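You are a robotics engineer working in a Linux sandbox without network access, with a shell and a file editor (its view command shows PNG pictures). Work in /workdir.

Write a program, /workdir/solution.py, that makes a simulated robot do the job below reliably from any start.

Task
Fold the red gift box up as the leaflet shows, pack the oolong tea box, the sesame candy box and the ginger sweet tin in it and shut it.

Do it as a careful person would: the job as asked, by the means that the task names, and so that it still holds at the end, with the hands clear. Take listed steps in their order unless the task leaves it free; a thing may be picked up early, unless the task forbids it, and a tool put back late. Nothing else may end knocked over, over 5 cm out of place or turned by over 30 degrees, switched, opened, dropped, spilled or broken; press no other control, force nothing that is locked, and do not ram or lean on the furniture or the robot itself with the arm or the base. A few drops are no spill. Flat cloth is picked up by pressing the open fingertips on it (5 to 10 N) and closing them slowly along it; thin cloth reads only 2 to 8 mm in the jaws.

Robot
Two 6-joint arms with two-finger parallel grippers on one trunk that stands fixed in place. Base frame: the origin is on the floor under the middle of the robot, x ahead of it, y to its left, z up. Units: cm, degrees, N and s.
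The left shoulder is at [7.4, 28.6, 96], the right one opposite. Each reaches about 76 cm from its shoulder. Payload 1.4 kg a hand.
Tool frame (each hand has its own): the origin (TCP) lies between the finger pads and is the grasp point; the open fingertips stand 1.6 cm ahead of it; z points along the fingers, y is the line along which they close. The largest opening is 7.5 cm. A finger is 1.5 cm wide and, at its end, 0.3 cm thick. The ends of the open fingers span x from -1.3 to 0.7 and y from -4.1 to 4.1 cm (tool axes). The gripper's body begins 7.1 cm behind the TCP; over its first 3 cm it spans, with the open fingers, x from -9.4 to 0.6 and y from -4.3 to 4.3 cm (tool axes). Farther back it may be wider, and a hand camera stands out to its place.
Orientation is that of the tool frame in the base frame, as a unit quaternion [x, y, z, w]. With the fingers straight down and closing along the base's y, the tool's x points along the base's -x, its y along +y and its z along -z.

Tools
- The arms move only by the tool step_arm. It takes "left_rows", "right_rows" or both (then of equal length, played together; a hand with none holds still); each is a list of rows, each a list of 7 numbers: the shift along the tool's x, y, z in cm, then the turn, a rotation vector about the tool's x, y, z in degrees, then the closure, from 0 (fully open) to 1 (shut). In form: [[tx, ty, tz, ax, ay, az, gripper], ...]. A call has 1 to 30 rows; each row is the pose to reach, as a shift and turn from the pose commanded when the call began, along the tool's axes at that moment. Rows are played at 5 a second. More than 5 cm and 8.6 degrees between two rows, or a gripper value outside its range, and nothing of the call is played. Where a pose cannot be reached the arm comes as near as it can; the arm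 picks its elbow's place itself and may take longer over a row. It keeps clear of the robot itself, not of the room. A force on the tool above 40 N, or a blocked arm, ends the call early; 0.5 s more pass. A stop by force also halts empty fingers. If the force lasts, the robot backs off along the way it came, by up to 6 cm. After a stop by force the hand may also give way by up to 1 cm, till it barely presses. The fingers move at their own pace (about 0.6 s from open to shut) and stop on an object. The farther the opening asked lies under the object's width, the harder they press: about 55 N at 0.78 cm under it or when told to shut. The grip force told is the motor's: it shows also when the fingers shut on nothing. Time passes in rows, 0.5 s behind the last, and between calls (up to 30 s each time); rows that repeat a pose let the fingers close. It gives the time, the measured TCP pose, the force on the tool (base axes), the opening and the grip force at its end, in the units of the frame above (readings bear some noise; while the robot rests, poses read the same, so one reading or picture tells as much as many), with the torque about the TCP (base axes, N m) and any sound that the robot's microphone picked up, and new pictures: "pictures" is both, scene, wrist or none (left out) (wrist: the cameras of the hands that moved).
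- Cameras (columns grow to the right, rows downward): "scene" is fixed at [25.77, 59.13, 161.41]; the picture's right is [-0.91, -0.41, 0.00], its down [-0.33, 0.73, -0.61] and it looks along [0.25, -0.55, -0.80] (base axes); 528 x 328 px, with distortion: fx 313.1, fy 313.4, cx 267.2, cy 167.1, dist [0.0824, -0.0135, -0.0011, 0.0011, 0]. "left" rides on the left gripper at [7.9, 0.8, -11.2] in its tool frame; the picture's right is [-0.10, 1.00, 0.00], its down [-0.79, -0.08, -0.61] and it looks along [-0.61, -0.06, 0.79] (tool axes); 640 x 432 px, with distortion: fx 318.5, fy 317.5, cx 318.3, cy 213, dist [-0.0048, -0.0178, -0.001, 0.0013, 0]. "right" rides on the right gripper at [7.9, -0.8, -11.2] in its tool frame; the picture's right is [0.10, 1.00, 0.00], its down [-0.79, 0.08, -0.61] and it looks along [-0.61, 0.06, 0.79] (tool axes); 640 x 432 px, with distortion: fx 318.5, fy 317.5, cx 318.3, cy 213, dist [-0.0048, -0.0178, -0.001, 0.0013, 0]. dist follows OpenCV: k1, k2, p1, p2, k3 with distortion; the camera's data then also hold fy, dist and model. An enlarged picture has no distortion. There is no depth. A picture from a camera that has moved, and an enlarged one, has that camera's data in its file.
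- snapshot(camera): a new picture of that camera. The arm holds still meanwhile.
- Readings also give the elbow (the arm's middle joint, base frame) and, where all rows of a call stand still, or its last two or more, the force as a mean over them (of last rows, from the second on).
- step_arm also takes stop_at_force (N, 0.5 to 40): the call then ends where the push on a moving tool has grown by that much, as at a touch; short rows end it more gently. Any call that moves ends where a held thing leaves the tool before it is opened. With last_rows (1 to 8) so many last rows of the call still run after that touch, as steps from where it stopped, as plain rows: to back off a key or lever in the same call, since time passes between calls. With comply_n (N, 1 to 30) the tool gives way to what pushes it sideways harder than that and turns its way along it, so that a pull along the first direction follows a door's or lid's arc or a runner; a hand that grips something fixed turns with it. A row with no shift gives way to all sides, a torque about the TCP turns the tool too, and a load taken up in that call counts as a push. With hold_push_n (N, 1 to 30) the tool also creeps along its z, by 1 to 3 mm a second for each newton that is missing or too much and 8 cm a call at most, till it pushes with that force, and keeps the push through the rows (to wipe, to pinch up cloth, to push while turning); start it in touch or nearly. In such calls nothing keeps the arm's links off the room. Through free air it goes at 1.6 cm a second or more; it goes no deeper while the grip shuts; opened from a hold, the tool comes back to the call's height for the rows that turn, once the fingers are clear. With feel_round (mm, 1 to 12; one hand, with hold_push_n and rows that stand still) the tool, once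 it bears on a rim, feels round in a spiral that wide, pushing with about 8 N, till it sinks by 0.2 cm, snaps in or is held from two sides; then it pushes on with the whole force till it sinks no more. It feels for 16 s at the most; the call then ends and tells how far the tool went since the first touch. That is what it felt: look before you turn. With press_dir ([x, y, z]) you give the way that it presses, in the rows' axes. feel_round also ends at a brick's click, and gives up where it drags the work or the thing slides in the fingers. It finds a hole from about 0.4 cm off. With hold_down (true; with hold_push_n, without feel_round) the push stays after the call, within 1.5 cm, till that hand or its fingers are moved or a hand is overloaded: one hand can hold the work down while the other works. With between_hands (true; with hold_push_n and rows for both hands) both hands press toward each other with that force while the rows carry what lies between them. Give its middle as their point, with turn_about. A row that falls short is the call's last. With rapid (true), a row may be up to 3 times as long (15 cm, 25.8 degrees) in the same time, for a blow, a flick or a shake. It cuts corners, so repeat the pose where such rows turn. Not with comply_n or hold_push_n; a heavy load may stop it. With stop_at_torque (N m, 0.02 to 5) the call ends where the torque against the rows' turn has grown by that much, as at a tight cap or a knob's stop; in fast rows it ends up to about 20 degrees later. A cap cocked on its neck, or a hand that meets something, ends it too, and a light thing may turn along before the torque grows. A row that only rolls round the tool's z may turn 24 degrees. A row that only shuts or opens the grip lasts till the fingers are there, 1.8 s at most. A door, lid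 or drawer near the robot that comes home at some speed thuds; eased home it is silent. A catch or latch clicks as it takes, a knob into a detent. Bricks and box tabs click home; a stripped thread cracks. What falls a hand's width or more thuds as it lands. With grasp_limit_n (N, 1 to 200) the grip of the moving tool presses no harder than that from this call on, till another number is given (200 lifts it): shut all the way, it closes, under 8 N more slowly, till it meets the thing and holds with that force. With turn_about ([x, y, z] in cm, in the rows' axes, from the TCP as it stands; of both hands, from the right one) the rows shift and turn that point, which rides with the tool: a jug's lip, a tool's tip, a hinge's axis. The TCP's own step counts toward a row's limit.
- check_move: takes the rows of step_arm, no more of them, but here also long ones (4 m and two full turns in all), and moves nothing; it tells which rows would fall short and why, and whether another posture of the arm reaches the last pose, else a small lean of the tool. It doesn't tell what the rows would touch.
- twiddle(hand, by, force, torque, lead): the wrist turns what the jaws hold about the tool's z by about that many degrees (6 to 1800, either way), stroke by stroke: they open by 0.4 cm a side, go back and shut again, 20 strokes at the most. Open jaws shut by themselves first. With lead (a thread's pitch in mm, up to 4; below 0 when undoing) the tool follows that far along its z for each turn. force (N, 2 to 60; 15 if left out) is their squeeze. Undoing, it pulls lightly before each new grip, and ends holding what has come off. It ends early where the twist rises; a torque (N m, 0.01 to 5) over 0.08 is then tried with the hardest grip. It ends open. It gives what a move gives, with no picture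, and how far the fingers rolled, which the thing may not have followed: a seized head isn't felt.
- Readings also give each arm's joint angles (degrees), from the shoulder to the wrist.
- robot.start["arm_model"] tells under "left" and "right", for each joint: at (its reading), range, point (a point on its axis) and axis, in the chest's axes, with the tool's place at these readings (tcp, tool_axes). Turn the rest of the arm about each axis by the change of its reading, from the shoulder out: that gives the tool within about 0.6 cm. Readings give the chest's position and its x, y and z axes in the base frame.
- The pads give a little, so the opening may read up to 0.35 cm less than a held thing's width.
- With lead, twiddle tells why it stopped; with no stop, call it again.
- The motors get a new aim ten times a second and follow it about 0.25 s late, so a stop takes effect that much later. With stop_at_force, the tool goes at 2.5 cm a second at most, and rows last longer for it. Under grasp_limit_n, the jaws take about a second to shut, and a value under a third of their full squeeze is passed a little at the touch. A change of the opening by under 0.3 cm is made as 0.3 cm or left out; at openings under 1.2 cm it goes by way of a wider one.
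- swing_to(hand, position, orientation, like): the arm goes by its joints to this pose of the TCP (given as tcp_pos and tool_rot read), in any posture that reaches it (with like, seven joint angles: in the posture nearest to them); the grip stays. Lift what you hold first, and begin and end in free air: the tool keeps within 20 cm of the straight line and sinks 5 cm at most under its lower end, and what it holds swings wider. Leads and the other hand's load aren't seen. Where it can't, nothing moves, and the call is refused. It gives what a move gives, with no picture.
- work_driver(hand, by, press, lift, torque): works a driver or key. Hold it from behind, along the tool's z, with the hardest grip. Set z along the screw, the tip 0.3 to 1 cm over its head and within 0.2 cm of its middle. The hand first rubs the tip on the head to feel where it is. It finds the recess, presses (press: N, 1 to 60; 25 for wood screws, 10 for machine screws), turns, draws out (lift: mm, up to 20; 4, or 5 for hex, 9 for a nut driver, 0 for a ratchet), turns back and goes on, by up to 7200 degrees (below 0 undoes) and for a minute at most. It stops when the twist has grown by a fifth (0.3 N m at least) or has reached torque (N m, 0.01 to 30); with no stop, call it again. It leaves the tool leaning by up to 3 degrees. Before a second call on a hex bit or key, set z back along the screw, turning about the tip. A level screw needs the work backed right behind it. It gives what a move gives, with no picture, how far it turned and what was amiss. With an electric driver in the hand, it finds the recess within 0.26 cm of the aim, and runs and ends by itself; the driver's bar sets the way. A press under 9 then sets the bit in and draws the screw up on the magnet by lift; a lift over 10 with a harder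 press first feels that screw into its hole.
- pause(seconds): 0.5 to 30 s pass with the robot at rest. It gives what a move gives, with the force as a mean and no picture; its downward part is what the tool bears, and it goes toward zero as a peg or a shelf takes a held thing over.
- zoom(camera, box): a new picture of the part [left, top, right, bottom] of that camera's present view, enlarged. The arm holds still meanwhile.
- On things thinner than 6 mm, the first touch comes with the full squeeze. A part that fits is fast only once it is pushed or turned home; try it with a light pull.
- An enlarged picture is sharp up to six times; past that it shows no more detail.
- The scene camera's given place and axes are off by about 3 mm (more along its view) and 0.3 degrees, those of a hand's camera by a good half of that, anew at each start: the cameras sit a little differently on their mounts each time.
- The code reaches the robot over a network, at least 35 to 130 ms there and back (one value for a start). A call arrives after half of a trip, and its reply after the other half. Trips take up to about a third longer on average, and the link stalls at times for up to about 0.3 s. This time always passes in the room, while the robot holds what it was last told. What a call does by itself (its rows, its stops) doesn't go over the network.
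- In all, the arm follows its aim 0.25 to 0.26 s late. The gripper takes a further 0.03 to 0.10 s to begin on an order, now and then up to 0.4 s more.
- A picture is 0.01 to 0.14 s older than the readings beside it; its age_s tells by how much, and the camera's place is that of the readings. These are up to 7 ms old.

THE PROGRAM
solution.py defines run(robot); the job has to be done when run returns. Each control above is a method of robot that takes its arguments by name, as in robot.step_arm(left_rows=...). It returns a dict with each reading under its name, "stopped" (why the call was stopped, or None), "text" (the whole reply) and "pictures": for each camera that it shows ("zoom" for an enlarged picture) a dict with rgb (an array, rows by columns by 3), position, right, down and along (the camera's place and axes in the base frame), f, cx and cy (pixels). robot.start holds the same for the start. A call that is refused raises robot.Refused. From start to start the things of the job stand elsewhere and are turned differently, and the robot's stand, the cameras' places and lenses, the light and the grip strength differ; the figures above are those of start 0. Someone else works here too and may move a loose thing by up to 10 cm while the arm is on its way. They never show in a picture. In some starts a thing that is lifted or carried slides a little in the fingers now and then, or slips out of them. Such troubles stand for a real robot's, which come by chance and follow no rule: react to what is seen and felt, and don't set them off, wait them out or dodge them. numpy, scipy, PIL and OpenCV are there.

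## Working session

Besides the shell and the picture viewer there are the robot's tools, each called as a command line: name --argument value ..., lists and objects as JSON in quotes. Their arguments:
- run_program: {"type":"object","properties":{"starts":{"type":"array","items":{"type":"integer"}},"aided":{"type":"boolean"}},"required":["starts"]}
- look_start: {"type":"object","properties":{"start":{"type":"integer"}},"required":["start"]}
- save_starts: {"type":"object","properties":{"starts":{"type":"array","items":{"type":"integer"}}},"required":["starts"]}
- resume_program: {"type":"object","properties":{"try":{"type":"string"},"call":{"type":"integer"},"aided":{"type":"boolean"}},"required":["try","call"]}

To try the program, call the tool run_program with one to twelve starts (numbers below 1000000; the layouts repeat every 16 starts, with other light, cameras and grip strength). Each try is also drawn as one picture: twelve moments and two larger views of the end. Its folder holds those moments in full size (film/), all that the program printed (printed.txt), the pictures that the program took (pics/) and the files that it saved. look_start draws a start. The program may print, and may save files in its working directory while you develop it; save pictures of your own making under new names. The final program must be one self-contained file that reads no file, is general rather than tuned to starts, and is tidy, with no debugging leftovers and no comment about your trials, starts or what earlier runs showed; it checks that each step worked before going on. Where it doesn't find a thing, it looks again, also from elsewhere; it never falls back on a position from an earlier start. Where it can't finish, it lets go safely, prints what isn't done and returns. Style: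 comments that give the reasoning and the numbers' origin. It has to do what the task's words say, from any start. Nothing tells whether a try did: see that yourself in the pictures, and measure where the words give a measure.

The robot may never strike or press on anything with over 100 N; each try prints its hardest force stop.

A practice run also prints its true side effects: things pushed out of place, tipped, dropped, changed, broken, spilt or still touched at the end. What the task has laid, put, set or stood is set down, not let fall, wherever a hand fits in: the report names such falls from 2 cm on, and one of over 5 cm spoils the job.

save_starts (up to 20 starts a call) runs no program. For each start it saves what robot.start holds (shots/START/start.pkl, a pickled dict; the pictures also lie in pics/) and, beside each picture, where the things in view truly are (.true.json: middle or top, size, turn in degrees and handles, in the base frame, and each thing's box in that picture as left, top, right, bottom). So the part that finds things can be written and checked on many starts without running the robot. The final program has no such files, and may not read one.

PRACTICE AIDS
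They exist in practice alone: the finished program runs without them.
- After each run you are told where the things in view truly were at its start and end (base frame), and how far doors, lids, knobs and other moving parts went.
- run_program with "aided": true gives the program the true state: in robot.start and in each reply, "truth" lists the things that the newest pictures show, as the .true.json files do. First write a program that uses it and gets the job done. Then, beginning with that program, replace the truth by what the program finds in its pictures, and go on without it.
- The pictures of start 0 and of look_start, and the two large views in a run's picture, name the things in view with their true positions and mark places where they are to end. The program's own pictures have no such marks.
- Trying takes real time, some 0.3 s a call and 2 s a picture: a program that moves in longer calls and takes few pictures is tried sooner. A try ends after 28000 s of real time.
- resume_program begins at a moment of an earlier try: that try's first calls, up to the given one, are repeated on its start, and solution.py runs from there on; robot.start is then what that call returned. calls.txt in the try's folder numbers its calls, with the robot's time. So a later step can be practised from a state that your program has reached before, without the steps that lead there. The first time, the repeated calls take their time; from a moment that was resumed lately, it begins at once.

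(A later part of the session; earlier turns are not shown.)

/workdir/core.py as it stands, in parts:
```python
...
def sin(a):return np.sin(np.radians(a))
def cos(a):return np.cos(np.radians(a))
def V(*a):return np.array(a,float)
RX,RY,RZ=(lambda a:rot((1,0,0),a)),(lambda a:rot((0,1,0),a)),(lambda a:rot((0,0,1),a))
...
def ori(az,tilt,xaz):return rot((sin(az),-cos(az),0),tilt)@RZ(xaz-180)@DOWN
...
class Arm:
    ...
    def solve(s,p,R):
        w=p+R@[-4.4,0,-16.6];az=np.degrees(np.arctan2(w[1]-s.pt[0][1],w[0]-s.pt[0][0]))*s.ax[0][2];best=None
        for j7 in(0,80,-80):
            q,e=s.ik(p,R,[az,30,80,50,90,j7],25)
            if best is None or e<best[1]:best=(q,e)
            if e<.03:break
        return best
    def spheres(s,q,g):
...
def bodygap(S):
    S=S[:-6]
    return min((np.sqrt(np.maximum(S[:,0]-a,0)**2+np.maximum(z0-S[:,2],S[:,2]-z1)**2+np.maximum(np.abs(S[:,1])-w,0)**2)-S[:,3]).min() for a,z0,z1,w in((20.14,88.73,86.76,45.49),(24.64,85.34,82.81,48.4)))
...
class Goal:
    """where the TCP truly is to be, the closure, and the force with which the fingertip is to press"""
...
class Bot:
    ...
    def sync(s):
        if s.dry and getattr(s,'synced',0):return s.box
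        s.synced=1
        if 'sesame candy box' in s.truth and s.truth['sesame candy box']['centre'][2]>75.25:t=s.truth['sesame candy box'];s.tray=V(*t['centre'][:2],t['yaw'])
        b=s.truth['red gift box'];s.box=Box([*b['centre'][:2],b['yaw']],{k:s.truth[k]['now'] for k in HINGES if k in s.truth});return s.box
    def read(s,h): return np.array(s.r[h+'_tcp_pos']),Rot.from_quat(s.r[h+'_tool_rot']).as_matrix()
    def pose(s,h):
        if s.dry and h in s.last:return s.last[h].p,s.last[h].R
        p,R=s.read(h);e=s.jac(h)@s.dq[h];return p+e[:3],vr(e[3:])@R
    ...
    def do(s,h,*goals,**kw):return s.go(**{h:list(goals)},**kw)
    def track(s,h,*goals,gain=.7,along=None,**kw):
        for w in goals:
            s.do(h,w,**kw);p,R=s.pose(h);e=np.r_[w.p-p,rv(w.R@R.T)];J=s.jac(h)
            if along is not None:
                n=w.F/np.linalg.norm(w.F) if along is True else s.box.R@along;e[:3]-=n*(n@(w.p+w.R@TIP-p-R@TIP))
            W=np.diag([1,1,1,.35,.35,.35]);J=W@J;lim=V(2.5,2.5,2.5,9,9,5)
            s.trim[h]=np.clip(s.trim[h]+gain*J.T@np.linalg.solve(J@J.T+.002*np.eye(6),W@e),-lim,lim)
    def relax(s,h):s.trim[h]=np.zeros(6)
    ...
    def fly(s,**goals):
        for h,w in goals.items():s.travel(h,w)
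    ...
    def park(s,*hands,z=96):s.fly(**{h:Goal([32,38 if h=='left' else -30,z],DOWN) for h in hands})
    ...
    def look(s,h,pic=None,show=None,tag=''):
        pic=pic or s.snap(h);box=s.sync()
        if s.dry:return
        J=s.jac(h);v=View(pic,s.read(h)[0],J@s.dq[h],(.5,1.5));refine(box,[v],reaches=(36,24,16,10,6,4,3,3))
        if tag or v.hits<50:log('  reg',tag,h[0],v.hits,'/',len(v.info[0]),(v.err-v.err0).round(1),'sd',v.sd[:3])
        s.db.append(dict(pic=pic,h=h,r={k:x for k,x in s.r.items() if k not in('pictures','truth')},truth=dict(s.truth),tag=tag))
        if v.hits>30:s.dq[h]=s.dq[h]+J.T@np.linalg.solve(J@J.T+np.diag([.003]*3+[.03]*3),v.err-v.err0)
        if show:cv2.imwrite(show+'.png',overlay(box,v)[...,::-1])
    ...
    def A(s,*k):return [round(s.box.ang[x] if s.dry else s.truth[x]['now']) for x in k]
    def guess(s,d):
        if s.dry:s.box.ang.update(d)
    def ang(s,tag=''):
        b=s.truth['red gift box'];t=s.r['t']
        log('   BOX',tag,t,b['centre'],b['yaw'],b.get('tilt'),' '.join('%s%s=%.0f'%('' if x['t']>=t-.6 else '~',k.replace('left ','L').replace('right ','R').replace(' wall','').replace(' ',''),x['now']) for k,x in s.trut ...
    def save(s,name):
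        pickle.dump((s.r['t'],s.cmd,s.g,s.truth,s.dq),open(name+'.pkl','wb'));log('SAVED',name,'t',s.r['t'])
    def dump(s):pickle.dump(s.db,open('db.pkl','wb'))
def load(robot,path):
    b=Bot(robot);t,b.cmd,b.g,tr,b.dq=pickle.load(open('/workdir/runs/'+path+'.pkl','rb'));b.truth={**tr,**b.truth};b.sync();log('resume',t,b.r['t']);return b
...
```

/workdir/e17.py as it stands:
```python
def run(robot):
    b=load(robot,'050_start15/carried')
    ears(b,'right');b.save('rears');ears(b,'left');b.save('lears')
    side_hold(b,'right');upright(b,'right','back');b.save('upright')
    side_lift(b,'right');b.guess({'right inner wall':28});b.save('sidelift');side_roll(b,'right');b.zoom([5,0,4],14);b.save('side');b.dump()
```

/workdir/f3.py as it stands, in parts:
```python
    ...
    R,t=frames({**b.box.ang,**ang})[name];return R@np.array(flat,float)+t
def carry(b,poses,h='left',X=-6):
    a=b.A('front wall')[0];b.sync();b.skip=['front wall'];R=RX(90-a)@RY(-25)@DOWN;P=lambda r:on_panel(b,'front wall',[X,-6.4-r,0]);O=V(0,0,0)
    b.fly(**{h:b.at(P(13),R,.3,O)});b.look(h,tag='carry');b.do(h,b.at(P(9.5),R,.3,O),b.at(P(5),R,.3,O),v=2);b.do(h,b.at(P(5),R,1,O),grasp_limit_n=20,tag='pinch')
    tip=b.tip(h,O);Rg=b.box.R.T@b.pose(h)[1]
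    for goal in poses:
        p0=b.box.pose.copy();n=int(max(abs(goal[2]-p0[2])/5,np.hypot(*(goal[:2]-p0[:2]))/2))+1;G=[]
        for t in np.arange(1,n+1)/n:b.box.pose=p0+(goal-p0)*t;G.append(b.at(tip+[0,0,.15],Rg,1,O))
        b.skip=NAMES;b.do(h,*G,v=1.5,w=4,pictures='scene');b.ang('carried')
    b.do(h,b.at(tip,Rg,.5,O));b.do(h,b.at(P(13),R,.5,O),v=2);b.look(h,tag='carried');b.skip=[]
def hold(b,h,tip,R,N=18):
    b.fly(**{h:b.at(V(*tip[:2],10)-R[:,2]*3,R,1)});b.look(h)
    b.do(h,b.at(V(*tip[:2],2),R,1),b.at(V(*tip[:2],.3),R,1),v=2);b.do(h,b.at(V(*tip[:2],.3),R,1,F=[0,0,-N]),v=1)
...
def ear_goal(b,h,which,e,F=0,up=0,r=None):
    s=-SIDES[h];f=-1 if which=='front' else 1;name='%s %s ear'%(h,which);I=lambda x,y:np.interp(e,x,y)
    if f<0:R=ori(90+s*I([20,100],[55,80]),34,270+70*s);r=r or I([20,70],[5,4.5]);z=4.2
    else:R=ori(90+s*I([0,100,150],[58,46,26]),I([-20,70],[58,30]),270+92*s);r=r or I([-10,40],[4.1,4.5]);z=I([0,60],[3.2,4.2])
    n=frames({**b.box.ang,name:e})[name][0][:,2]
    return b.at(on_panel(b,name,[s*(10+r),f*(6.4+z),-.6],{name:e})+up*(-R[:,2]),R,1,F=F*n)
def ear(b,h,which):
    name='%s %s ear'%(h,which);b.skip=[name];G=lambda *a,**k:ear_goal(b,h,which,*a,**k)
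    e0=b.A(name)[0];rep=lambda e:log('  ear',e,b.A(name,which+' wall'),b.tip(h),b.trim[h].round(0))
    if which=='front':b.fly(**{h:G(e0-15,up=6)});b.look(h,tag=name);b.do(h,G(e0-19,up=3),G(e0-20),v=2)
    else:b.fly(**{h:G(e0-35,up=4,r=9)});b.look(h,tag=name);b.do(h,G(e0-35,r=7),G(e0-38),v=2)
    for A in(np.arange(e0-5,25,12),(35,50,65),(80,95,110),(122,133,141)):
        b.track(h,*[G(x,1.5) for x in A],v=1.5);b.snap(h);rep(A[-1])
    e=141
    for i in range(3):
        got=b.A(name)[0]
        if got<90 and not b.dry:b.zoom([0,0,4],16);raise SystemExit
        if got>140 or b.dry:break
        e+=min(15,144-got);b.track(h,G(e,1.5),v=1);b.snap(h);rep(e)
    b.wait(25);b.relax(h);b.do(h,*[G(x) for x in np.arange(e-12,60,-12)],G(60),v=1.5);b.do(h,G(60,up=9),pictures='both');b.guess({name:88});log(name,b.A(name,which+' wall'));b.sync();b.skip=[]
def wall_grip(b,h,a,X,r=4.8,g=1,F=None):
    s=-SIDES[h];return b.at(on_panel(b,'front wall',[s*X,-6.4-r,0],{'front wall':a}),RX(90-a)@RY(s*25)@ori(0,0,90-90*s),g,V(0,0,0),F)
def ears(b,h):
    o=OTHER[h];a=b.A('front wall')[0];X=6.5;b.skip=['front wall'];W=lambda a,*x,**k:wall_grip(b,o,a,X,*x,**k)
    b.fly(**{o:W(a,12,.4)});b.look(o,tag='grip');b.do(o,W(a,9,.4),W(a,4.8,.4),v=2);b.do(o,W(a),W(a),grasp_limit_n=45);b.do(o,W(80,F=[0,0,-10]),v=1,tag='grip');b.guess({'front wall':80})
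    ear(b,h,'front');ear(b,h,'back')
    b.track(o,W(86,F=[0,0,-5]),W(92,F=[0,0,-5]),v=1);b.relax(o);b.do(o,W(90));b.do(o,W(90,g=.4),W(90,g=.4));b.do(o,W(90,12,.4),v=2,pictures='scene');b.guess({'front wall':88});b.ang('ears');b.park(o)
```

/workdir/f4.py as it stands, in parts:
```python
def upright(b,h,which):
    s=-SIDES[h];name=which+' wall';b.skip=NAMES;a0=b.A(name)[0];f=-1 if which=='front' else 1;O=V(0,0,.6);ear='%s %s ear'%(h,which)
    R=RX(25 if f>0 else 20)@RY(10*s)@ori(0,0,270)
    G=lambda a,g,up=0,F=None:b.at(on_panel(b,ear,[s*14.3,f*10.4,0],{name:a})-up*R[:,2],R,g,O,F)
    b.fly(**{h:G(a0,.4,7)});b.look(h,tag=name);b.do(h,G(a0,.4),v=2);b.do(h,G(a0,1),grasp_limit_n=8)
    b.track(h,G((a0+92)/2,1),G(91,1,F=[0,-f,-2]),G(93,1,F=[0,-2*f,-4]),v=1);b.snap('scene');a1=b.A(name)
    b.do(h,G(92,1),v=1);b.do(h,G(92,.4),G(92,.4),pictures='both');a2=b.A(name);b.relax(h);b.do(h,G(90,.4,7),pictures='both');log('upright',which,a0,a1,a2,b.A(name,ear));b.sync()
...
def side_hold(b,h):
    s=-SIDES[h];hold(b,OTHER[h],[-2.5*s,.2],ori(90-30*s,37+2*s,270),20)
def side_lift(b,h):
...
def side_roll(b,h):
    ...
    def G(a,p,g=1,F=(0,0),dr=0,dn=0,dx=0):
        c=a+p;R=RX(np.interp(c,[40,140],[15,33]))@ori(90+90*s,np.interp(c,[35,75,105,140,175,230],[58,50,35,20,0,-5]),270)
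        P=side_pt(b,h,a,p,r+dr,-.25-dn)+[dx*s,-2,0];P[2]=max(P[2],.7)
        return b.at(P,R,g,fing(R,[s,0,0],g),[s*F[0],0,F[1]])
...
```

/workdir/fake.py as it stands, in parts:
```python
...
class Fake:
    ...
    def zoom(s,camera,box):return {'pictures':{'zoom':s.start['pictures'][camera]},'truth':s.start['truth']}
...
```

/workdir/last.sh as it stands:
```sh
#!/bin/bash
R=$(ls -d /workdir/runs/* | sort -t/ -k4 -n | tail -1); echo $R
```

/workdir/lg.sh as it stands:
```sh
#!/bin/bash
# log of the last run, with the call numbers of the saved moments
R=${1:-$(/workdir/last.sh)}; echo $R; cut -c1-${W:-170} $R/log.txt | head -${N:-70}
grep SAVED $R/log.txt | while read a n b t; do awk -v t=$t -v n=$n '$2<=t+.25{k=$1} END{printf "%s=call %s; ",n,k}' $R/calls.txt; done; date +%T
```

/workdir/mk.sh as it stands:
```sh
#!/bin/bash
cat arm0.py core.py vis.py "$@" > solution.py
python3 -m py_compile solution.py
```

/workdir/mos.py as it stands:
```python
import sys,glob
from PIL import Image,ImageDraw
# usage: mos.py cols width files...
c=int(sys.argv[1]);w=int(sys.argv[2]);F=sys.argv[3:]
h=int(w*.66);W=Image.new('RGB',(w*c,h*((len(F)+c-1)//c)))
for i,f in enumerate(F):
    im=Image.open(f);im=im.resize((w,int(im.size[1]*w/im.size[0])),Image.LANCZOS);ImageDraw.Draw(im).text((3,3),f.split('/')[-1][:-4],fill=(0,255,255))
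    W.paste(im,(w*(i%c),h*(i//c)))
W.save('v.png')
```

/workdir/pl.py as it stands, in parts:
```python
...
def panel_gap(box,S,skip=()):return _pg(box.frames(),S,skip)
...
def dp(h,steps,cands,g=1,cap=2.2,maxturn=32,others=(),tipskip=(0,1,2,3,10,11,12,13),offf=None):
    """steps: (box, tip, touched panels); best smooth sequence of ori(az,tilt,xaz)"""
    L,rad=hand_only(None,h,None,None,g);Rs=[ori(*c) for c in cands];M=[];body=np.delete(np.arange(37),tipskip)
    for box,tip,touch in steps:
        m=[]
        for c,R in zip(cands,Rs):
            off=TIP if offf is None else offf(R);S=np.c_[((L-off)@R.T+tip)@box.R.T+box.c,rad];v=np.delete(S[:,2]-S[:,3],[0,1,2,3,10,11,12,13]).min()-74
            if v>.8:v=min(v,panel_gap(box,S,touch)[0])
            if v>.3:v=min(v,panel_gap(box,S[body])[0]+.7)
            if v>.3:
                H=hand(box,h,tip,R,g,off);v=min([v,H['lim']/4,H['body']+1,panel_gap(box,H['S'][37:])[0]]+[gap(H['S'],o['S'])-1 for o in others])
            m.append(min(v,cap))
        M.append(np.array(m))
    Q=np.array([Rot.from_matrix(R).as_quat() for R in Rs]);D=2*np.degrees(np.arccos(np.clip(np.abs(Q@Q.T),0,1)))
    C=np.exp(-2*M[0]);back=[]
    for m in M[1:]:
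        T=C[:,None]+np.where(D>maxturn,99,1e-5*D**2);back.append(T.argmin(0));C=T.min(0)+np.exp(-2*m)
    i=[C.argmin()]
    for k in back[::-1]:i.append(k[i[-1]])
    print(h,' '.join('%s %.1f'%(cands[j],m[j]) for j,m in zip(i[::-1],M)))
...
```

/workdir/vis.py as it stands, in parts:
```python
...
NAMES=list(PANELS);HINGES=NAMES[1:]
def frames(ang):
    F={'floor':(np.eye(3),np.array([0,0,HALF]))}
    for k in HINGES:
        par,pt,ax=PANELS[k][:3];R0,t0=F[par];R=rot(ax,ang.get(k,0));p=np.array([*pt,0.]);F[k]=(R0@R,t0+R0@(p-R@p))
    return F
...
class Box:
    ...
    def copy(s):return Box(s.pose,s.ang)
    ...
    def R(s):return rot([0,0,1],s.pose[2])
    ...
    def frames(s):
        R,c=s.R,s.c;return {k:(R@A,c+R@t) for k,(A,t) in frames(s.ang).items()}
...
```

resume_program --try "050_start15" --call 183 --aided true

```text
start 15: the program ran to its end; ended at 388 s after 53 calls; force stops 0; side effects: gift box front is still touched; picture: runs/052_start15/film.png
truly, at the start (base frame, cm): red gift box middle [48.7, 10.7, 74.1], turned 4.0 degrees; oolong tea box middle [50.7, -26.3, 75.5], turned 30.0 degrees; red gift box inside top [48.7, 11.1, 74.3], turned 4.0 degrees; sesame candy box middle [46.9, -19.7, 75.3], turned 30.0 degrees; ginger sweet tin middle [43.0, -12.9, 75.3], turned 30.0 degrees; red gift box left wall top middle [31.3, 9.5, 74.1], turned to 0.0 degrees (shut 90.0, open 0.0); red gift box left outer wall middle [35.0, 9.7, 74.1], turned to 0.0 degrees (shut 90.0, open 0.0); red gift box left inner wall middle [27.6, 9.2, 74.1], turned to 0.0 degrees (shut 90.0, open 0.0); red gift box left back ear middle [35.2, 19.4, 74.1], turned to 0.0 degrees (shut 90.0, open 0.0); red gift box left front ear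 middle [36.6, 0.1, 74.1], turned to -0.0 degrees (shut 90.0, open 0.0); red gift box left lid wing middle [35.6, 29.3, 74.1], turned to 0.0 degrees (shut 90.0, open 0.0); red gift box back wall middle [48.0, 20.5, 74.1], turned to -0.0 degrees (shut 90.0, open 0.0); red gift box front wall middle [49.4, 1.0, 74.1], turned to 0.0 degrees (shut 90.0, open 0.0); red gift box lid middle [47.3, 30.1, 74.1], turned to 0.0 degrees (shut 90.0, open 0.0); red gift box right outer wall middle [62.4, 11.7, 74.1], turned to 0.0 degrees (shut 90.0, open 0.0); red gift box right back ear middle [60.9, 21.3, 74.1], turned to 0.0 degrees (shut 90.0, open 0.0)
truly, at the end (base frame, cm): red gift box middle [43.2, 23.8, 74.2], turned -82.0 degrees; oolong tea box middle [50.7, -26.3, 75.5], turned 30.0 degrees; red gift box inside top [43.6, 23.9, 74.3], turned -82.0 degrees; sesame candy box middle [46.9, -19.7, 75.3], turned 30.0 degrees; ginger sweet tin middle [43.0, -12.9, 75.3], turned 30.0 degrees; red gift box right front ear middle [40.5, 13.2, 77.9], turned to 86.8 degrees (shut 90.0, open 0.0); red gift box left front ear middle [33.7, 35.4, 77.2], turned to -19.5 degrees (shut 90.0, open 0.0); red gift box front wall middle [36.3, 22.9, 77.5], turned to 80.3 degrees (shut 90.0, open 0.0); red gift box right outer wall middle [45.0, 10.2, 74.2], turned to 0.0 degrees (shut 90.0, open 0.0); red gift box right back ear middle [52.4, 12.1, 77.3], turned to -10.5 degrees (shut 90.0, open 0.0); red gift box right lid wing middle [52.0, 13.1, 87.2], turned to 4.2 degrees (shut 90.0, open 0.0); red gift box right wall top middle [45.5, 6.5, 74.2], turned to 0.0 degrees (shut 90.0, open 0.0); red gift box back wall middle [50.2, 24.7, 77.5], turned to 79.3 degrees (shut 90.0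, open 0.0); red gift box left outer wall middle [41.4, 37.4, 74.2], turned to 0.0 degrees (shut 90.0, open 0.0); red gift box lid middle [50.7, 24.8, 87.1], turned to 12.2 degrees (shut 90.0, open 0.0); red gift box right inner wall middle [46.0, 2.8, 74.2], turned to 0.0 degrees (shut 90.0, open 0.0)
truly, parts that move: red gift box left wall top turns from 90 (shut) to 0 (open) degrees: 0 at the start, 0 to 0 on the way, -0 at the end; red gift box left outer wall turns from 90 (shut) to 0 (open) degrees: 0 at the start, 0 to 0.1 on the way, 0 at the end; red gift box left inner wall turns from 90 (shut) to 0 (open) degrees: 0 at the start, 0 to 0 on the way, -0 at the end; red gift box left back ear turns from 90 (shut) to 0 (open) degrees: 0 at the start, -13.1 to 0 on the way, -13.1 at the end; red gift box left front ear turns from 90 (shut) to 0 (open) degrees: -0 at the start, -19.6 to -0 on the way, -19.5 at the end; red gift box left lid wing turns from 90 (shut) to 0 (open) degrees: 0 at the start, 0 to 0 on the way, 0 at the end; red gift box back wall turns from 90 (shut) to 0 (open) degrees: -0 at the start, -0 to 85.3 on the way, 79.3 at the end; red gift box front wall turns from 90 (shut) to 0 (open) degrees: 0 at the start, 0 to 83 on the way, 80.3 at the end
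```

```bash
cd /workdir; N=120 ./lg.sh | grep -v "  reg"
```

```text
/workdir/runs/052_start15
resume 318.2 318.2
grip t 324.4 l tip [-5.83 -7.04  3.6 ] F [-1.  1. 12.] w 0.24
  ear 23 [24, 81] [14.61 -5.83  4.75] [-0.  0. -0.  1. -1. -0.]
  ear 65 [70, 80] [12.19 -3.39  5.16] [-0.  1. -0.  1.  0. -0.]
  ear 110 [107, 80] [ 9.35 -2.98  4.81] [-0.  1. -0.  0.  1. -0.]
  ear 141 [140, 80] [ 7.09 -3.9   4.61] [-0. -0.  0. -1.  1. -0.]
  ear 145 [144, 80] [ 6.7  -4.06  4.69] [-0. -0.  0. -1.  1.  0.]
right front ear [87, 80]
  ear 18 [-10, 79] [14.07  5.67  3.78] [-0. -1. -0. -1.  2. -0.]
  ear 65 [-10, 79] [12.16  3.14  5.07] [-1.  0. -0.  1.  2.  0.]
  ear 110 [-10, 79] [8.93 2.73 4.9 ] [-0.  1. -0.  2.  1.  0.]
  ear 141 [-10, 79] [7.18 3.49 4.62] [ 0.  0. -0.  2.  0.  0.]
15:18:37
```

```bash
cd /workdir; R=runs/052_start15; grep reg $R/log.txt; awk '$2>366' $R/calls.txt | head -8 | tr '\n' ' '; ls $R/pics/*right.png | tail -7 | xargs -n1 basename | tr '\n' ' '; python3 mos.py 3 480 $(ls $R/pics/*right.png | tail -5 | head -2) $R/film/1[01]*.png | cat
```

```text
  reg grip l 127 / 191 [-0.  -0.1 -0.  -0.2  0.1 -0.1] sd [0.09 0.12 0.17]
  reg right front ear r 169 / 392 [-0.   0.2  0.  -0.5  0.2  1.5] sd [0.09 0.07 0.14]
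  reg right back ear r 10 / 182 [-0.2 -0.  -0.1 -0.7 -0.   0.1] sd [0.12 0.49 0.31]
212 367.3 s pause 213 369.7 s step_arm 214 371.1 s step_arm 215 375.4 s step_arm 216 375.4 s snapshot 217 377.1 s step_arm 218 378.0 s step_arm 219 378.8 s step_arm 250_right.png 254_right.png 256_right.png 262_right.png 266_right.png 270_right.png 274_right.png 
```

View /workdir/v.png

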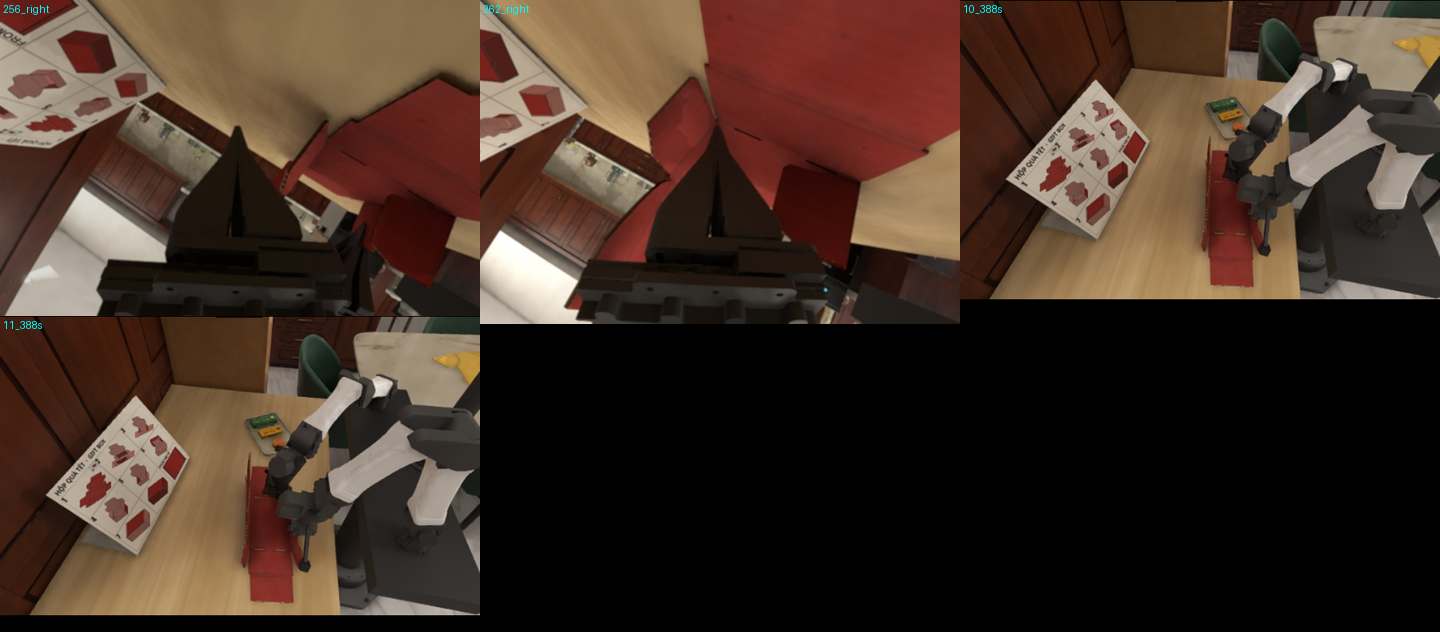

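```bash
cd /workdir; cat > p7.py <<'E'
from pl import *
h=sys.argv[1];P=eval(sys.argv[2]);s=-SIDES[h];name=h+' back ear';steps=[]
for e,ea,r in((-40,-13,8),(-40,-13,4.5),(-13,-13,4.5),(15,15,4.5),(45,45,4.5),(80,80,4.5),(112,112,4.5),(143,143,4.5)):
    box=Box(P,{'front wall':82,'back wall':86,'lid':11,name:ea,h+' front ear':86});R,t=frames({**box.ang,name:e})[name]
    steps.append((box,R@V(s*(10+r),6.4+np.interp(e,[0,60],[3,4.2]),-.6)+t,[name]))
C=[(90+s*a,t,270+s*x) for a in(15,30,45,60,75) for t in(25,37,49,61) for x in range(-30,121,15)]
dp(h,steps,C,cap=1.8,maxturn=38)
E
(python3 p7.py right [44,22,-88] & python3 p7.py left [44,22,-88]; wait)
```

```text
right (165, 49, 270) 1.8 (165, 49, 270) 1.6 (150, 49, 270) 1.8 (120, 61, 270) 1.4 (120, 61, 300) 1.7 (135, 61, 330) 1.6 (165, 49, 360) 1.2 (135, 37, 360) 1.8
left (30, 25, 285) 1.8 (15, 25, 285) 1.8 (30, 49, 270) 1.8 (60, 61, 270) 1.4 (60, 61, 240) 1.7 (45, 61, 210) 1.6 (15, 49, 180) 1.2 (60, 49, 210) 1.5
```

```bash
cd /workdir; sed -i 's/if v>.3:v=min(v,panel_gap(box,S\[body\])\[0\]+.7)/if v>.3:v=min(v,panel_gap(box,S[body])[0]+.5,2*panel_gap(box,S[[1,2,3,11,12,13]])[0]+2.2)/' pl.py; (python3 p7.py right [44,22,-88] & python3 p7.py left [44,22,-88]; wait; python3 p7.py left [44,14,-88] & python3 p7.py left [44,20,-70]; wait)
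```

```text
right (165, 49, 270) 1.8 (165, 49, 270) 1.4 (135, 61, 255) 1.3 (165, 61, 270) 1.5 (150, 61, 285) 1.7 (135, 61, 300) 1.5 (120, 49, 285) 0.5 (105, 49, 315) 1.8
left (30, 49, 270) 1.8 (15, 49, 270) 1.4 (45, 61, 285) 1.3 (15, 61, 270) 1.5 (30, 61, 255) 1.7 (45, 61, 240) 1.5 (60, 49, 255) 0.5 (75, 49, 225) 1.8
left (15, 49, 270) 1.8 (15, 49, 270) 1.4 (45, 61, 285) 1.3 (15, 61, 270) 1.5 (30, 61, 255) 1.7 (45, 61, 240) 1.5 (60, 49, 255) 0.5 (75, 49, 225) 1.8
left (15, 49, 270) 1.8 (15, 49, 270) 1.4 (45, 61, 285) 1.3 (15, 61, 270) 1.5 (30, 61, 255) 1.7 (45, 61, 240) 1.5 (60, 49, 255) 0.5 (75, 49, 225) 1.8
```

```bash
cd /workdir; sed -i "s/h+' front ear':86/h+' front ear':-20/" p7.py; (python3 p7.py right [44,22,-88] & python3 p7.py left [44,22,-88]; wait)
cat > p8.py <<'E'
from pl import *
exec(open('f3.py').read())
class B:at=Bot.at
b=B();P=eval(sys.argv[1])
for h in('right','left'):
    name=h+' back ear';out=[]
    for e,ea,kw in[(-45,-13,dict(r=8,up=4)),(-45,-13,{})]+[(e,e,{}) for e in(-13,15,45,65,80,95,110,125,143)]:
        b.box=Box(P,{'front wall':82,'back wall':86,'lid':11,name:ea,h+' front ear':-20});w=ear_goal(b,h,'back',e,**kw)
        q,er=ARM[h].solve(w.p,w.R);S=ARM[h].spheres(q,1);a=ARM[h];lim=np.minimum(q-a.rng[:,0],a.rng[:,1]-q).min() if er<.05 else -er
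        k=np.r_[2:10,12:len(S)];g=panel_gap(b.box,S[k]);out.append('%d: l%.0f b%.0f t%.1f p%.1f %s'%(e,lim,bodygap(S),(S[k,2]-S[k,3]).min()-74,g[0],g[1].replace(h+' ','') if g[0]<.5 else ''))
    print(name,' | '.join(out))
E
python3 - <<'E'
s=open('/workdir/f3.py').read()
i=s.index("    else:R=ori(90+s*I([0,100,150]");j=s.index("    n=frames(")
s=s[:i]+"    else:R=ori(90+s*I([15,80,143],[70,48,22]),I([-20,15,80,143],[52,58,58,46]),270+s*I([15,80,143],[0,30,45]));r=r or 4.5;z=I([0,60],[3,4.2])\n"+s[j:]
open('/workdir/f3.py','w').write(s)
E
python3 p8.py [44,22,-88]
```

```text
right (165, 49, 270) 1.8 (165, 49, 270) 1.4 (135, 61, 255) 1.3 (165, 61, 255) 1.7 (150, 61, 240) 1.8 (135, 61, 240) 1.8 (120, 61, 240) 1.8 (105, 61, 240) 1.8
left (30, 49, 270) 1.8 (15, 49, 270) 1.4 (45, 61, 285) 1.3 (15, 61, 285) 1.7 (30, 61, 285) 1.8 (45, 61, 300) 1.8 (60, 61, 300) 1.8 (75, 61, 300) 1.8
right back ear -45: l51 b19 t5.8 p4.6  | -45: l48 b17 t3.5 p0.1 back ear/0 | -13: l54 b16 t3.5 p0.0 back ear/0 | 15: l51 b13 t3.7 p-0.0 back ear/0 | 45: l64 b11 t4.6 p0.6  | 65: l61 b11 t4.0 p0.2 lid wing/5 | 80: l60 b10 t3.5 p0.8  | 95: l66 b10 t4.2 p1.3  | 110: l69 b9 t5.0 p1.6  | 125: l65 b9 t5.7 p1.6  | 143: l58 b9 t5.7 p0.9 
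left back ear -45: l-1 b16 t5.7 p4.0  | -45: l31 b16 t3.5 p0.1 back ear/8 | -13: l30 b14 t3.5 p0.0 back ear/8 | 15: l30 b12 t3.7 p-0.0 back ear/8 | 45: l30 b10 t4.6 p0.6  | 65: l32 b9 t4.0 p0.2 lid wing/13 | 80: l35 b9 t3.5 p0.8  | 95: l42 b8 t4.2 p1.3  | 110: l37 b8 t5.0 p1.6  | 125: l36 b8 t5.7 p1.6  | 143: l37 b8 t5.7 p0.9 
```

```bash
cd /workdir; sed -i "s/\[0,30,45\]/[0,12,40]/; s/b.fly(\*\*{h:G(e0-35,up=4,r=9)});b.look(h,tag=name);b.do(h,G(e0-35,r=7),G(e0-38),v=2)/b.fly(**{h:G(e0-22,r=9)});b.look(h,tag=name);b.do(h,G(e0-30,r=7),G(e0-35),v=2)/; s/ear(b,h,'front');ear(b,h,'back')/ear(b,h,'back');ear(b,h,'front')/; s/G(60,up=9)/G(60,up=7)/" f3.py; python3 p8.py [44,22,-88] | head -1; ./mk.sh f1.py f2.py f3.py f4.py e17.py; FROM=050_start15/carried python3 fake.py 15;  grep travel /tmp/fk/log.txt
```

```text
right back ear -45: l51 b19 t5.8 p4.6  | -45: l48 b17 t3.5 p0.1 back ear/0 | -13: l54 b16 t3.5 p0.0 back ear/0 | 15: l51 b13 t3.7 p-0.0 back ear/0 | 45: l63 b11 t4.6 p0.6  | 65: l60 b9 t4.8 p0.7  | 80: l59 b9 t4.3 p0.5  | 95: l65 b8 t4.5 p0.7  | 110: l69 b8 t5.0 p1.2  | 125: l66 b8 t5.8 p1.2  | 143: l58 b9 t5.8 p0.6 
call 44 ['left'] elbow 99 arms 11.2 body 6.9 -0.3 tuck flap/30 b.track(o,W(86,F=[0,0,-5]),W(92,F=[0,0,-5]),v=1);b.relax(o);b.do(o,W(9
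call 68 ['left'] elbow 99 arms 10.7 body 0.2 9.0  if which=='front':b.fly(**{h:G(e0-15,up=6)});b.look(h,tag=name);b.do(h
 dry run ok
```

resume_program --try "050_start15" --call 183 --aided true

```text
start 15: the program ran to its end; ended at 344 s after 27 calls; force stops 0; side effects: gift box front is still touched; picture: runs/053_start15/film.png
truly, at the start (base frame, cm): red gift box middle [48.7, 10.7, 74.1], turned 4.0 degrees; oolong tea box middle [50.7, -26.3, 75.5], turned 30.0 degrees; red gift box inside top [48.7, 11.1, 74.3], turned 4.0 degrees; sesame candy box middle [46.9, -19.7, 75.3], turned 30.0 degrees; ginger sweet tin middle [43.0, -12.9, 75.3], turned 30.0 degrees; red gift box left wall top middle [31.3, 9.5, 74.1], turned to 0.0 degrees (shut 90.0, open 0.0); red gift box left outer wall middle [35.0, 9.7, 74.1], turned to 0.0 degrees (shut 90.0, open 0.0); red gift box left inner wall middle [27.6, 9.2, 74.1], turned to 0.0 degrees (shut 90.0, open 0.0); red gift box left back ear middle [35.2, 19.4, 74.1], turned to 0.0 degrees (shut 90.0, open 0.0); red gift box left front ear middle [36.6, 0.1, 74.1], turned to -0.0 degrees (shut 90.0, open 0.0); red gift box left lid wing middle [35.6, 29.3, 74.1], turned to 0.0 degrees (shut 90.0, open 0.0); red gift box back wall middle [48.0, 20.5, 74.1], turned to -0.0 degrees (shut 90.0, open 0.0); red gift box front wall middle [49.4, 1.0, 74.1], turned to 0.0 degrees (shut 90.0, open 0.0); red gift box lid middle [47.3, 30.1, 74.1], turned to 0.0 degrees (shut 90.0, open 0.0); red gift box right outer wall middle [62.4, 11.7, 74.1], turned to 0.0 degrees (shut 90.0, open 0.0); red gift box right back ear middle [60.9, 21.3, 74.1], turned to 0.0 degrees (shut 90.0, open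 0.0)
truly, at the end (base frame, cm): red gift box middle [43.4, 24.1, 74.2], turned -82.0 degrees; oolong tea box middle [50.7, -26.3, 75.5], turned 30.0 degrees; red gift box inside top [43.8, 24.2, 74.3], turned -82.0 degrees; sesame candy box middle [46.9, -19.7, 75.3], turned 30.0 degrees; ginger sweet tin middle [43.0, -12.9, 75.3], turned 30.0 degrees; red gift box right back ear middle [50.3, 12.9, 77.8], turned to 42.9 degrees (shut 90.0, open 0.0); red gift box left front ear middle [33.7, 35.6, 77.2], turned to -19.5 degrees (shut 90.0, open 0.0); red gift box front wall middle [36.5, 23.1, 77.5], turned to 80.4 degrees (shut 90.0, open 0.0); red gift box right outer wall middle [45.4, 10.5, 74.2], turned to 0.3 degrees (shut 90.0, open 0.0); red gift box right front ear middle [37.4, 10.4, 77.2], turned to -19.6 degrees (shut 90.0, open 0.0); red gift box right lid wing middle [51.2, 14.4, 87.2], turned to 51.1 degrees (shut 90.0, open 0.0); red gift box right wall top middle [45.9, 6.8, 74.2], turned to 0.0 degrees (shut 90.0, open 0.0); red gift box back wall middle [50.4, 25.2, 77.5], turned to 77.3 degrees (shut 90.0, open 0.0); red gift box left outer wall middle [41.4, 37.8, 74.2], turned to 0.2 degrees (shut 90.0, open 0.0); red gift box right inner wall middle [46.4, 3.2, 74.2], turned to 0.0 degrees (shut 90.0, open 0.0); red gift box lid middle [51.6, 25.4, 87.0], turned to 9.1 degrees (shut 90.0, open 0.0)
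truly, parts that move: red gift box left wall top turns from 90 (shut) to 0 (open) degrees: 0 at the start, 0 to 0 on the way, -0 at the end; red gift box left outer wall turns from 90 (shut) to 0 (open) degrees: 0 at the start, 0 to 2.7 on the way, 0.2 at the end; red gift box left inner wall turns from 90 (shut) to 0 (open) degrees: 0 at the start, 0 to 0 on the way, -0 at the end; red gift box left back ear turns from 90 (shut) to 0 (open) degrees: 0 at the start, -13.1 to 0 on the way, -13.1 at the end; red gift box left front ear turns from 90 (shut) to 0 (open) degrees: -0 at the start, -19.6 to -0 on the way, -19.5 at the end; red gift box left lid wing turns from 90 (shut) to 0 (open) degrees: 0 at the start, 0 to 0 on the way, 0 at the end; red gift box back wall turns from 90 (shut) to 0 (open) degrees: -0 at the start, -0 to 92.6 on the way, 77.3 at the end; red gift box front wall turns from 90 (shut) to 0 (open) degrees: 0 at the start, 0 to 92.2 on the way, 80.4 at the end
```

```bash
cd /workdir; N=120 ./lg.sh | grep -v "  reg"
```

```text
/workdir/runs/053_start15
resume 318.2 318.2
grip t 324.4 l tip [-5.88 -7.05  3.55] F [ 0.  1. 12.] w 0.24
  ear 18 [14, 88] [14.54  6.01  3.72] [-0. -1. -0. -1.  1.  0.]
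  ear 65 [59, 88] [12.37  3.18  5.05] [ 0. -1.  0. -1.  0. -0.]
  ear 110 [43, 80] [6.79 0.9  5.75] [ 1. -0.  0. -0. -1. -1.]
  ear 141 [43, 77] [6.89 3.49 4.63] [ 0.  0. -0.  2.  0. -1.]
15:22:32
```

```bash
cd /workdir; python3 - <<'E'
s=open('/workdir/f3.py').read()
i=s.index("    else:R=ori(90+s*I([15,80,143]");j=s.index("    n=frames(")
s=s[:i]+"    else:R=ori(90+s*I([30,80,143],[73,48,20]),I([-20,15,143],[54,62,60]),270-s*I([0,45],[5,30]));r=r or I([0,30],[4.5,4.8]);z=I([70,120],[3,4.0])\n"+s[j:]
open('/workdir/f3.py','w').write(s)
E
sed -i 's/(-13,15,45,65,80,95,110,125,143)/(-13,15,30,45,55,65,80,95,110,125,143)/; s/dict(r=8,up=4)/dict(r=9)/; s/if g\[0\]<.5/if g[0]<1.5/' p8.py; python3 p8.py [44,22,-88];./mk.sh f1.py f2.py f3.py f4.py e17.py; FROM=050_start15/carried python3 fake.py 15
```

```text
right back ear -45: l39 b19 t3.1 p3.8  | -45: l46 b18 t3.3 p0.2 back ear/8 | -13: l49 b16 t3.4 p-0.1 back ear/0 | 15: l46 b13 t3.2 p0.2 back ear/0 | 30: l46 b12 t2.7 p0.7 back ear/0 | 45: l44 b10 t2.7 p0.8 back ear/0 | 55: l44 b8 t3.4 p0.9 back ear/0 | 65: l45 b7 t3.5 p1.0 back ear/0 | 80: l46 b6 t3.7 p1.2 back ear/0 | 95: l47 b6 t4.1 p1.4 back ear/0 | 110: l49 b5 t4.4 p1.7  | 125: l51 b6 t4.6 p1.9  | 143: l52 b7 t4.5 p2.1 
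left back ear -45: l-2 b17 t3.1 p1.4 back ear/8 | -45: l22 b16 t3.3 p0.2 back ear/0 | -13: l21 b14 t3.4 p-0.1 back ear/8 | 15: l17 b12 t3.2 p0.2 back ear/8 | 30: l20 b10 t2.7 p0.7 back ear/8 | 45: l27 b8 t2.7 p0.8 back ear/8 | 55: l27 b7 t3.4 p0.9 back ear/8 | 65: l27 b6 t3.5 p1.0 back ear/8 | 80: l30 b5 t3.7 p1.2 back ear/8 | 95: l35 b5 t4.1 p1.4 back ear/8 | 110: l38 b5 t4.4 p1.7  | 125: l33 b5 t4.6 p1.9  | 143: l29 b6 t4.5 p2.1 
call 44 ['left'] elbow 99 arms 11.2 body 6.9 -0.3 tuck flap/30 b.track(o,W(86,F=[0,0,-5]),W(92,F=[0,0,-5]),v=1);b.relax(o);b.do(o,W(9
call 68 ['left'] elbow 99 arms 10.7 body 0.2 9.0  if which=='front':b.fly(**{h:G(e0-15,up=6)});b.look(h,tag=name);b.do(h
  FLY UNREACH left 0.8827160964584649 [-28.  95.   6.  88.  36. -25.]
 dry run ok
```

```bash
cd /workdir
python3 - <<'E'
s=open('/workdir/f3.py').read()
i=s.index('def wall_grip(')
s=s[:i]+'''class Grip:
    def __init__(s,b,h,X=6.5):
        s.b,s.h,s.X=b,h,X;s.a=a=b.A('front wall')[0];b.skip=['front wall'];s.box=b.sync().copy()
        b.fly(**{h:s.at(a,12,.4)});b.look(h,tag='grip');s.box=b.box.copy();b.do(h,s.at(a,9,.4),s.at(a,4.8,.4),v=2);b.do(h,s.at(a),s.at(a),grasp_limit_n=45,tag='grip')
    def at(s,a,r=4.8,g=1,F=None,up=0):
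        k=-SIDES[s.h];R=s.box.R@RX(90-a)@RY(k*25)@ori(0,0,90-90*k)
        return Goal(s.box.c+s.box.R@V(k*s.X,-6.4-r*cos(a),.15+up+r*sin(a)),R,g,None if F is None else s.box.R@V(*F))
    def carry(s,*poses):
        b=s.b;b.skip=NAMES
        for goal in poses:
            p0=s.box.pose.copy();n=int(max(abs(goal[2]-p0[2])/5,np.hypot(*(goal[:2]-p0[:2]))/2))+1;G=[]
            for t in np.arange(1,n+1)/n:s.box.pose=p0+(goal-p0)*t;G.append(s.at(s.a,up=.15))
            b.do(s.h,*G,v=1.5,w=4)
        b.box.pose=s.box.pose.copy()
    def press(s,a=81):s.b.do(s.h,s.at(a,F=[0,0,-10]),v=1,pictures='scene');s.b.guess({'front wall':a});s.b.ang('held')
    def release(s):
        b,o=s.b,s.h;b.skip=['front wall'];b.track(o,s.at(86,F=[0,0,-5]),s.at(92,F=[0,0,-5]),v=1);b.relax(o);b.do(o,s.at(90));b.do(o,*[s.at(90,g=.4)]*2)
        b.do(o,s.at(85,12,.4),v=2,pictures='scene');b.guess({'front wall':88});b.ang('released')
def ears(b,h,*poses):
    g=Grip(b,OTHER[h]);g.carry(*poses);g.press();ear(b,h,'back');ear(b,h,'front');b.park(h);return g
'''
i=s.index('def carry(b');j=s.index('def hold(');s=s[:i]+s[j:]
open('/workdir/f3.py','w').write(s)
E
cat > e17.py <<'E'
def run(robot):
    b=load(robot,'049_start15/back');b.park('right')
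    ears(b,'right',V(46,22,-15),V(46,22,-88),V(44,22,-88)).release();b.park('left');b.save('rears')
    g=ears(b,'left',V(46,22,-72));g.carry(V(43,22,-88));g.release();b.park('right');b.save('lears')
    side_hold(b,'right');upright(b,'right','back');b.save('upright')
    side_lift(b,'right');b.guess({'right inner wall':28});b.save('sidelift');side_roll(b,'right');b.zoom([5,0,4],14);b.save('side');b.dump()
E
./mk.sh f1.py f2.py f3.py f4.py e17.py; FROM=049_start15/back python3 fake.py 15; grep travel /tmp/fk/log.txt
```

```text
call 48 ['left'] elbow 99 arms 49.5 body 8.9 -1.5 tuck flap/30 b,o=s.b,s.h;b.skip=['front wall'];b.track(o,s.at(86,F=[0,0,-5]),s.at(9
call 50 ['left'] elbow 99 arms 47.7 body 8.0 -1.3 tuck flap/30 b.do(o,s.at(85,12,.4),v=2,pictures='scene');b.guess({'front wall':88})
call 76 ['left'] elbow 99 arms 10.3 body -0.1 9.0  if which=='front':b.fly(**{h:G(e0-15,up=6)});b.look(h,tag=name);b.do(h
call 103 ['left'] elbow 99 arms 49.4 body 2.6 -1.2 tuck flap/30 b.do(h,b.at(V(*tip[:2],2),R,1),b.at(V(*tip[:2],.3),R,1),v=2);b.do(h,b.
 dry run ok
```

```bash
cd /workdir; sed -i 's/V(46,22,-72)/V(47.5,22,-73)/' e17.py; sed -i 's/s.at(92,F=\[0,0,-5\]),v=1);b.relax(o);b.do(o,s.at(90));b.do(o,\*\[s.at(90,g=.4)\]\*2)/s.at(91,F=[0,0,-5]),v=1);b.relax(o);b.do(o,s.at(89));b.do(o,*[s.at(89,g=.4)]*2)/' f3.py; ./mk.sh f1.py f2.py f3.py f4.py e17.py; FROM=049_start15/back python3 fake.py 15 | cut -c1-80
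```

```text
call 48 ['left'] elbow 99 arms 49.5 body 8.7 -1.2 tuck flap/30 b,o=s.b,s.h;b.ski
call 50 ['left'] elbow 99 arms 47.7 body 7.9 -1.1 tuck flap/30 b.do(o,s.at(85,12
call 103 ['left'] elbow 99 arms 49.4 body 2.6 -1.2 tuck flap/30 b.do(h,b.at(V(*t
 dry run ok
```

resume_program --try "049_start15" --call 171 --aided true

```text
start 15: the program ran to its end; ended at 649 s after 218 calls; force stops 0; side effects: none; picture: runs/054_start15/film.png
truly, at the start (base frame, cm): red gift box middle [48.7, 10.7, 74.1], turned 4.0 degrees; oolong tea box middle [50.7, -26.3, 75.5], turned 30.0 degrees; red gift box inside top [48.7, 11.1, 74.3], turned 4.0 degrees; sesame candy box middle [46.9, -19.7, 75.3], turned 30.0 degrees; ginger sweet tin middle [43.0, -12.9, 75.3], turned 30.0 degrees; red gift box left wall top middle [31.3, 9.5, 74.1], turned to 0.0 degrees (shut 90.0, open 0.0); red gift box left outer wall middle [35.0, 9.7, 74.1], turned to 0.0 degrees (shut 90.0, open 0.0); red gift box left inner wall middle [27.6, 9.2, 74.1], turned to 0.0 degrees (shut 90.0, open 0.0); red gift box left back ear middle [35.2, 19.4, 74.1], turned to 0.0 degrees (shut 90.0, open 0.0); red gift box left front ear middle [36.6, 0.1, 74.1], turned to -0.0 degrees (shut 90.0, open 0.0); red gift box left lid wing middle [35.6, 29.3, 74.1], turned to 0.0 degrees (shut 90.0, open 0.0); red gift box back wall middle [48.0, 20.5, 74.1], turned to -0.0 degrees (shut 90.0, open 0.0); red gift box front wall middle [49.4, 1.0, 74.1], turned to 0.0 degrees (shut 90.0, open 0.0); red gift box lid middle [47.3, 30.1, 74.1], turned to 0.0 degrees (shut 90.0, open 0.0); red gift box right outer wall middle [62.4, 11.7, 74.1], turned to 0.0 degrees (shut 90.0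, open 0.0); red gift box right back ear middle [60.9, 21.3, 74.1], turned to 0.0 degrees (shut 90.0, open 0.0)
truly, at the end (base frame, cm): red gift box middle [43.3, 22.3, 74.1], turned -94.0 degrees; oolong tea box middle [50.7, -26.3, 75.5], turned 30.0 degrees; red gift box inside top [43.7, 22.3, 74.3], turned -94.0 degrees; sesame candy box middle [46.9, -19.7, 75.3], turned 30.0 degrees; ginger sweet tin middle [43.0, -12.9, 75.3], turned 30.0 degrees; red gift box front wall middle [36.8, 22.8, 77.5], turned to 86.8 degrees (shut 90.0, open 0.0); red gift box right inner wall middle [42.5, 10.8, 81.6], turned to 70.8 degrees (shut 90.0, open 0.0); red gift box back wall middle [50.2, 21.9, 77.5], turned to 82.4 degrees (shut 90.0, open 0.0); red gift box right front ear middle [39.0, 12.6, 77.6], turned to 88.4 degrees (shut 90.0, open 0.0); red gift box left back ear middle [48.0, 32.2, 77.8], turned to 86.6 degrees (shut 90.0, open 0.0); red gift box right wall top middle [42.3, 7.8, 79.8], turned to 32.2 degrees (shut 90.0, open 0.0); red gift box left front ear middle [40.2, 33.6, 77.6], turned to 69.3 degrees (shut 90.0, open 0.0); red gift box right outer wall middle [42.5, 9.9, 76.8], turned to 51.6 degrees (shut 90.0, open 0.0); red gift box left outer wall middle [44.3, 36.1, 74.2], turned to 0.5 degrees (shut 90.0, open 0.0); red gift box right lid wing middle [49.6, 10.1, 87.2], turned to -1.4 degrees (shut 90.0, open 0.0); red gift box right back ear middle [46.6, 11.9, 77.8], turned to 85.9 degrees (shut 90.0, open 0.0)
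truly, parts that move: red gift box left wall top turns from 90 (shut) to 0 (open) degrees: 0 at the start, 0 to 0 on the way, 0 at the end; red gift box left outer wall turns from 90 (shut) to 0 (open) degrees: 0 at the start, 0 to 1.6 on the way, 0.5 at the end; red gift box left inner wall turns from 90 (shut) to 0 (open) degrees: 0 at the start, 0 to 0 on the way, -0 at the end; red gift box left back ear turns from 90 (shut) to 0 (open) degrees: 0 at the start, -13.1 to 145.4 on the way, 86.6 at the end; red gift box left front ear turns from 90 (shut) to 0 (open) degrees: -0 at the start, -19.6 to 143.3 on the way, 69.3 at the end; red gift box left lid wing turns from 90 (shut) to 0 (open) degrees: 0 at the start, 0 to 0 on the way, 0 at the end; red gift box back wall turns from 90 (shut) to 0 (open) degrees: -0 at the start, -0 to 93.1 on the way, 82.4 at the end; red gift box front wall turns from 90 (shut) to 0 (open) degrees: 0 at the start, 0 to 91 on the way, 86.8 at the end
```

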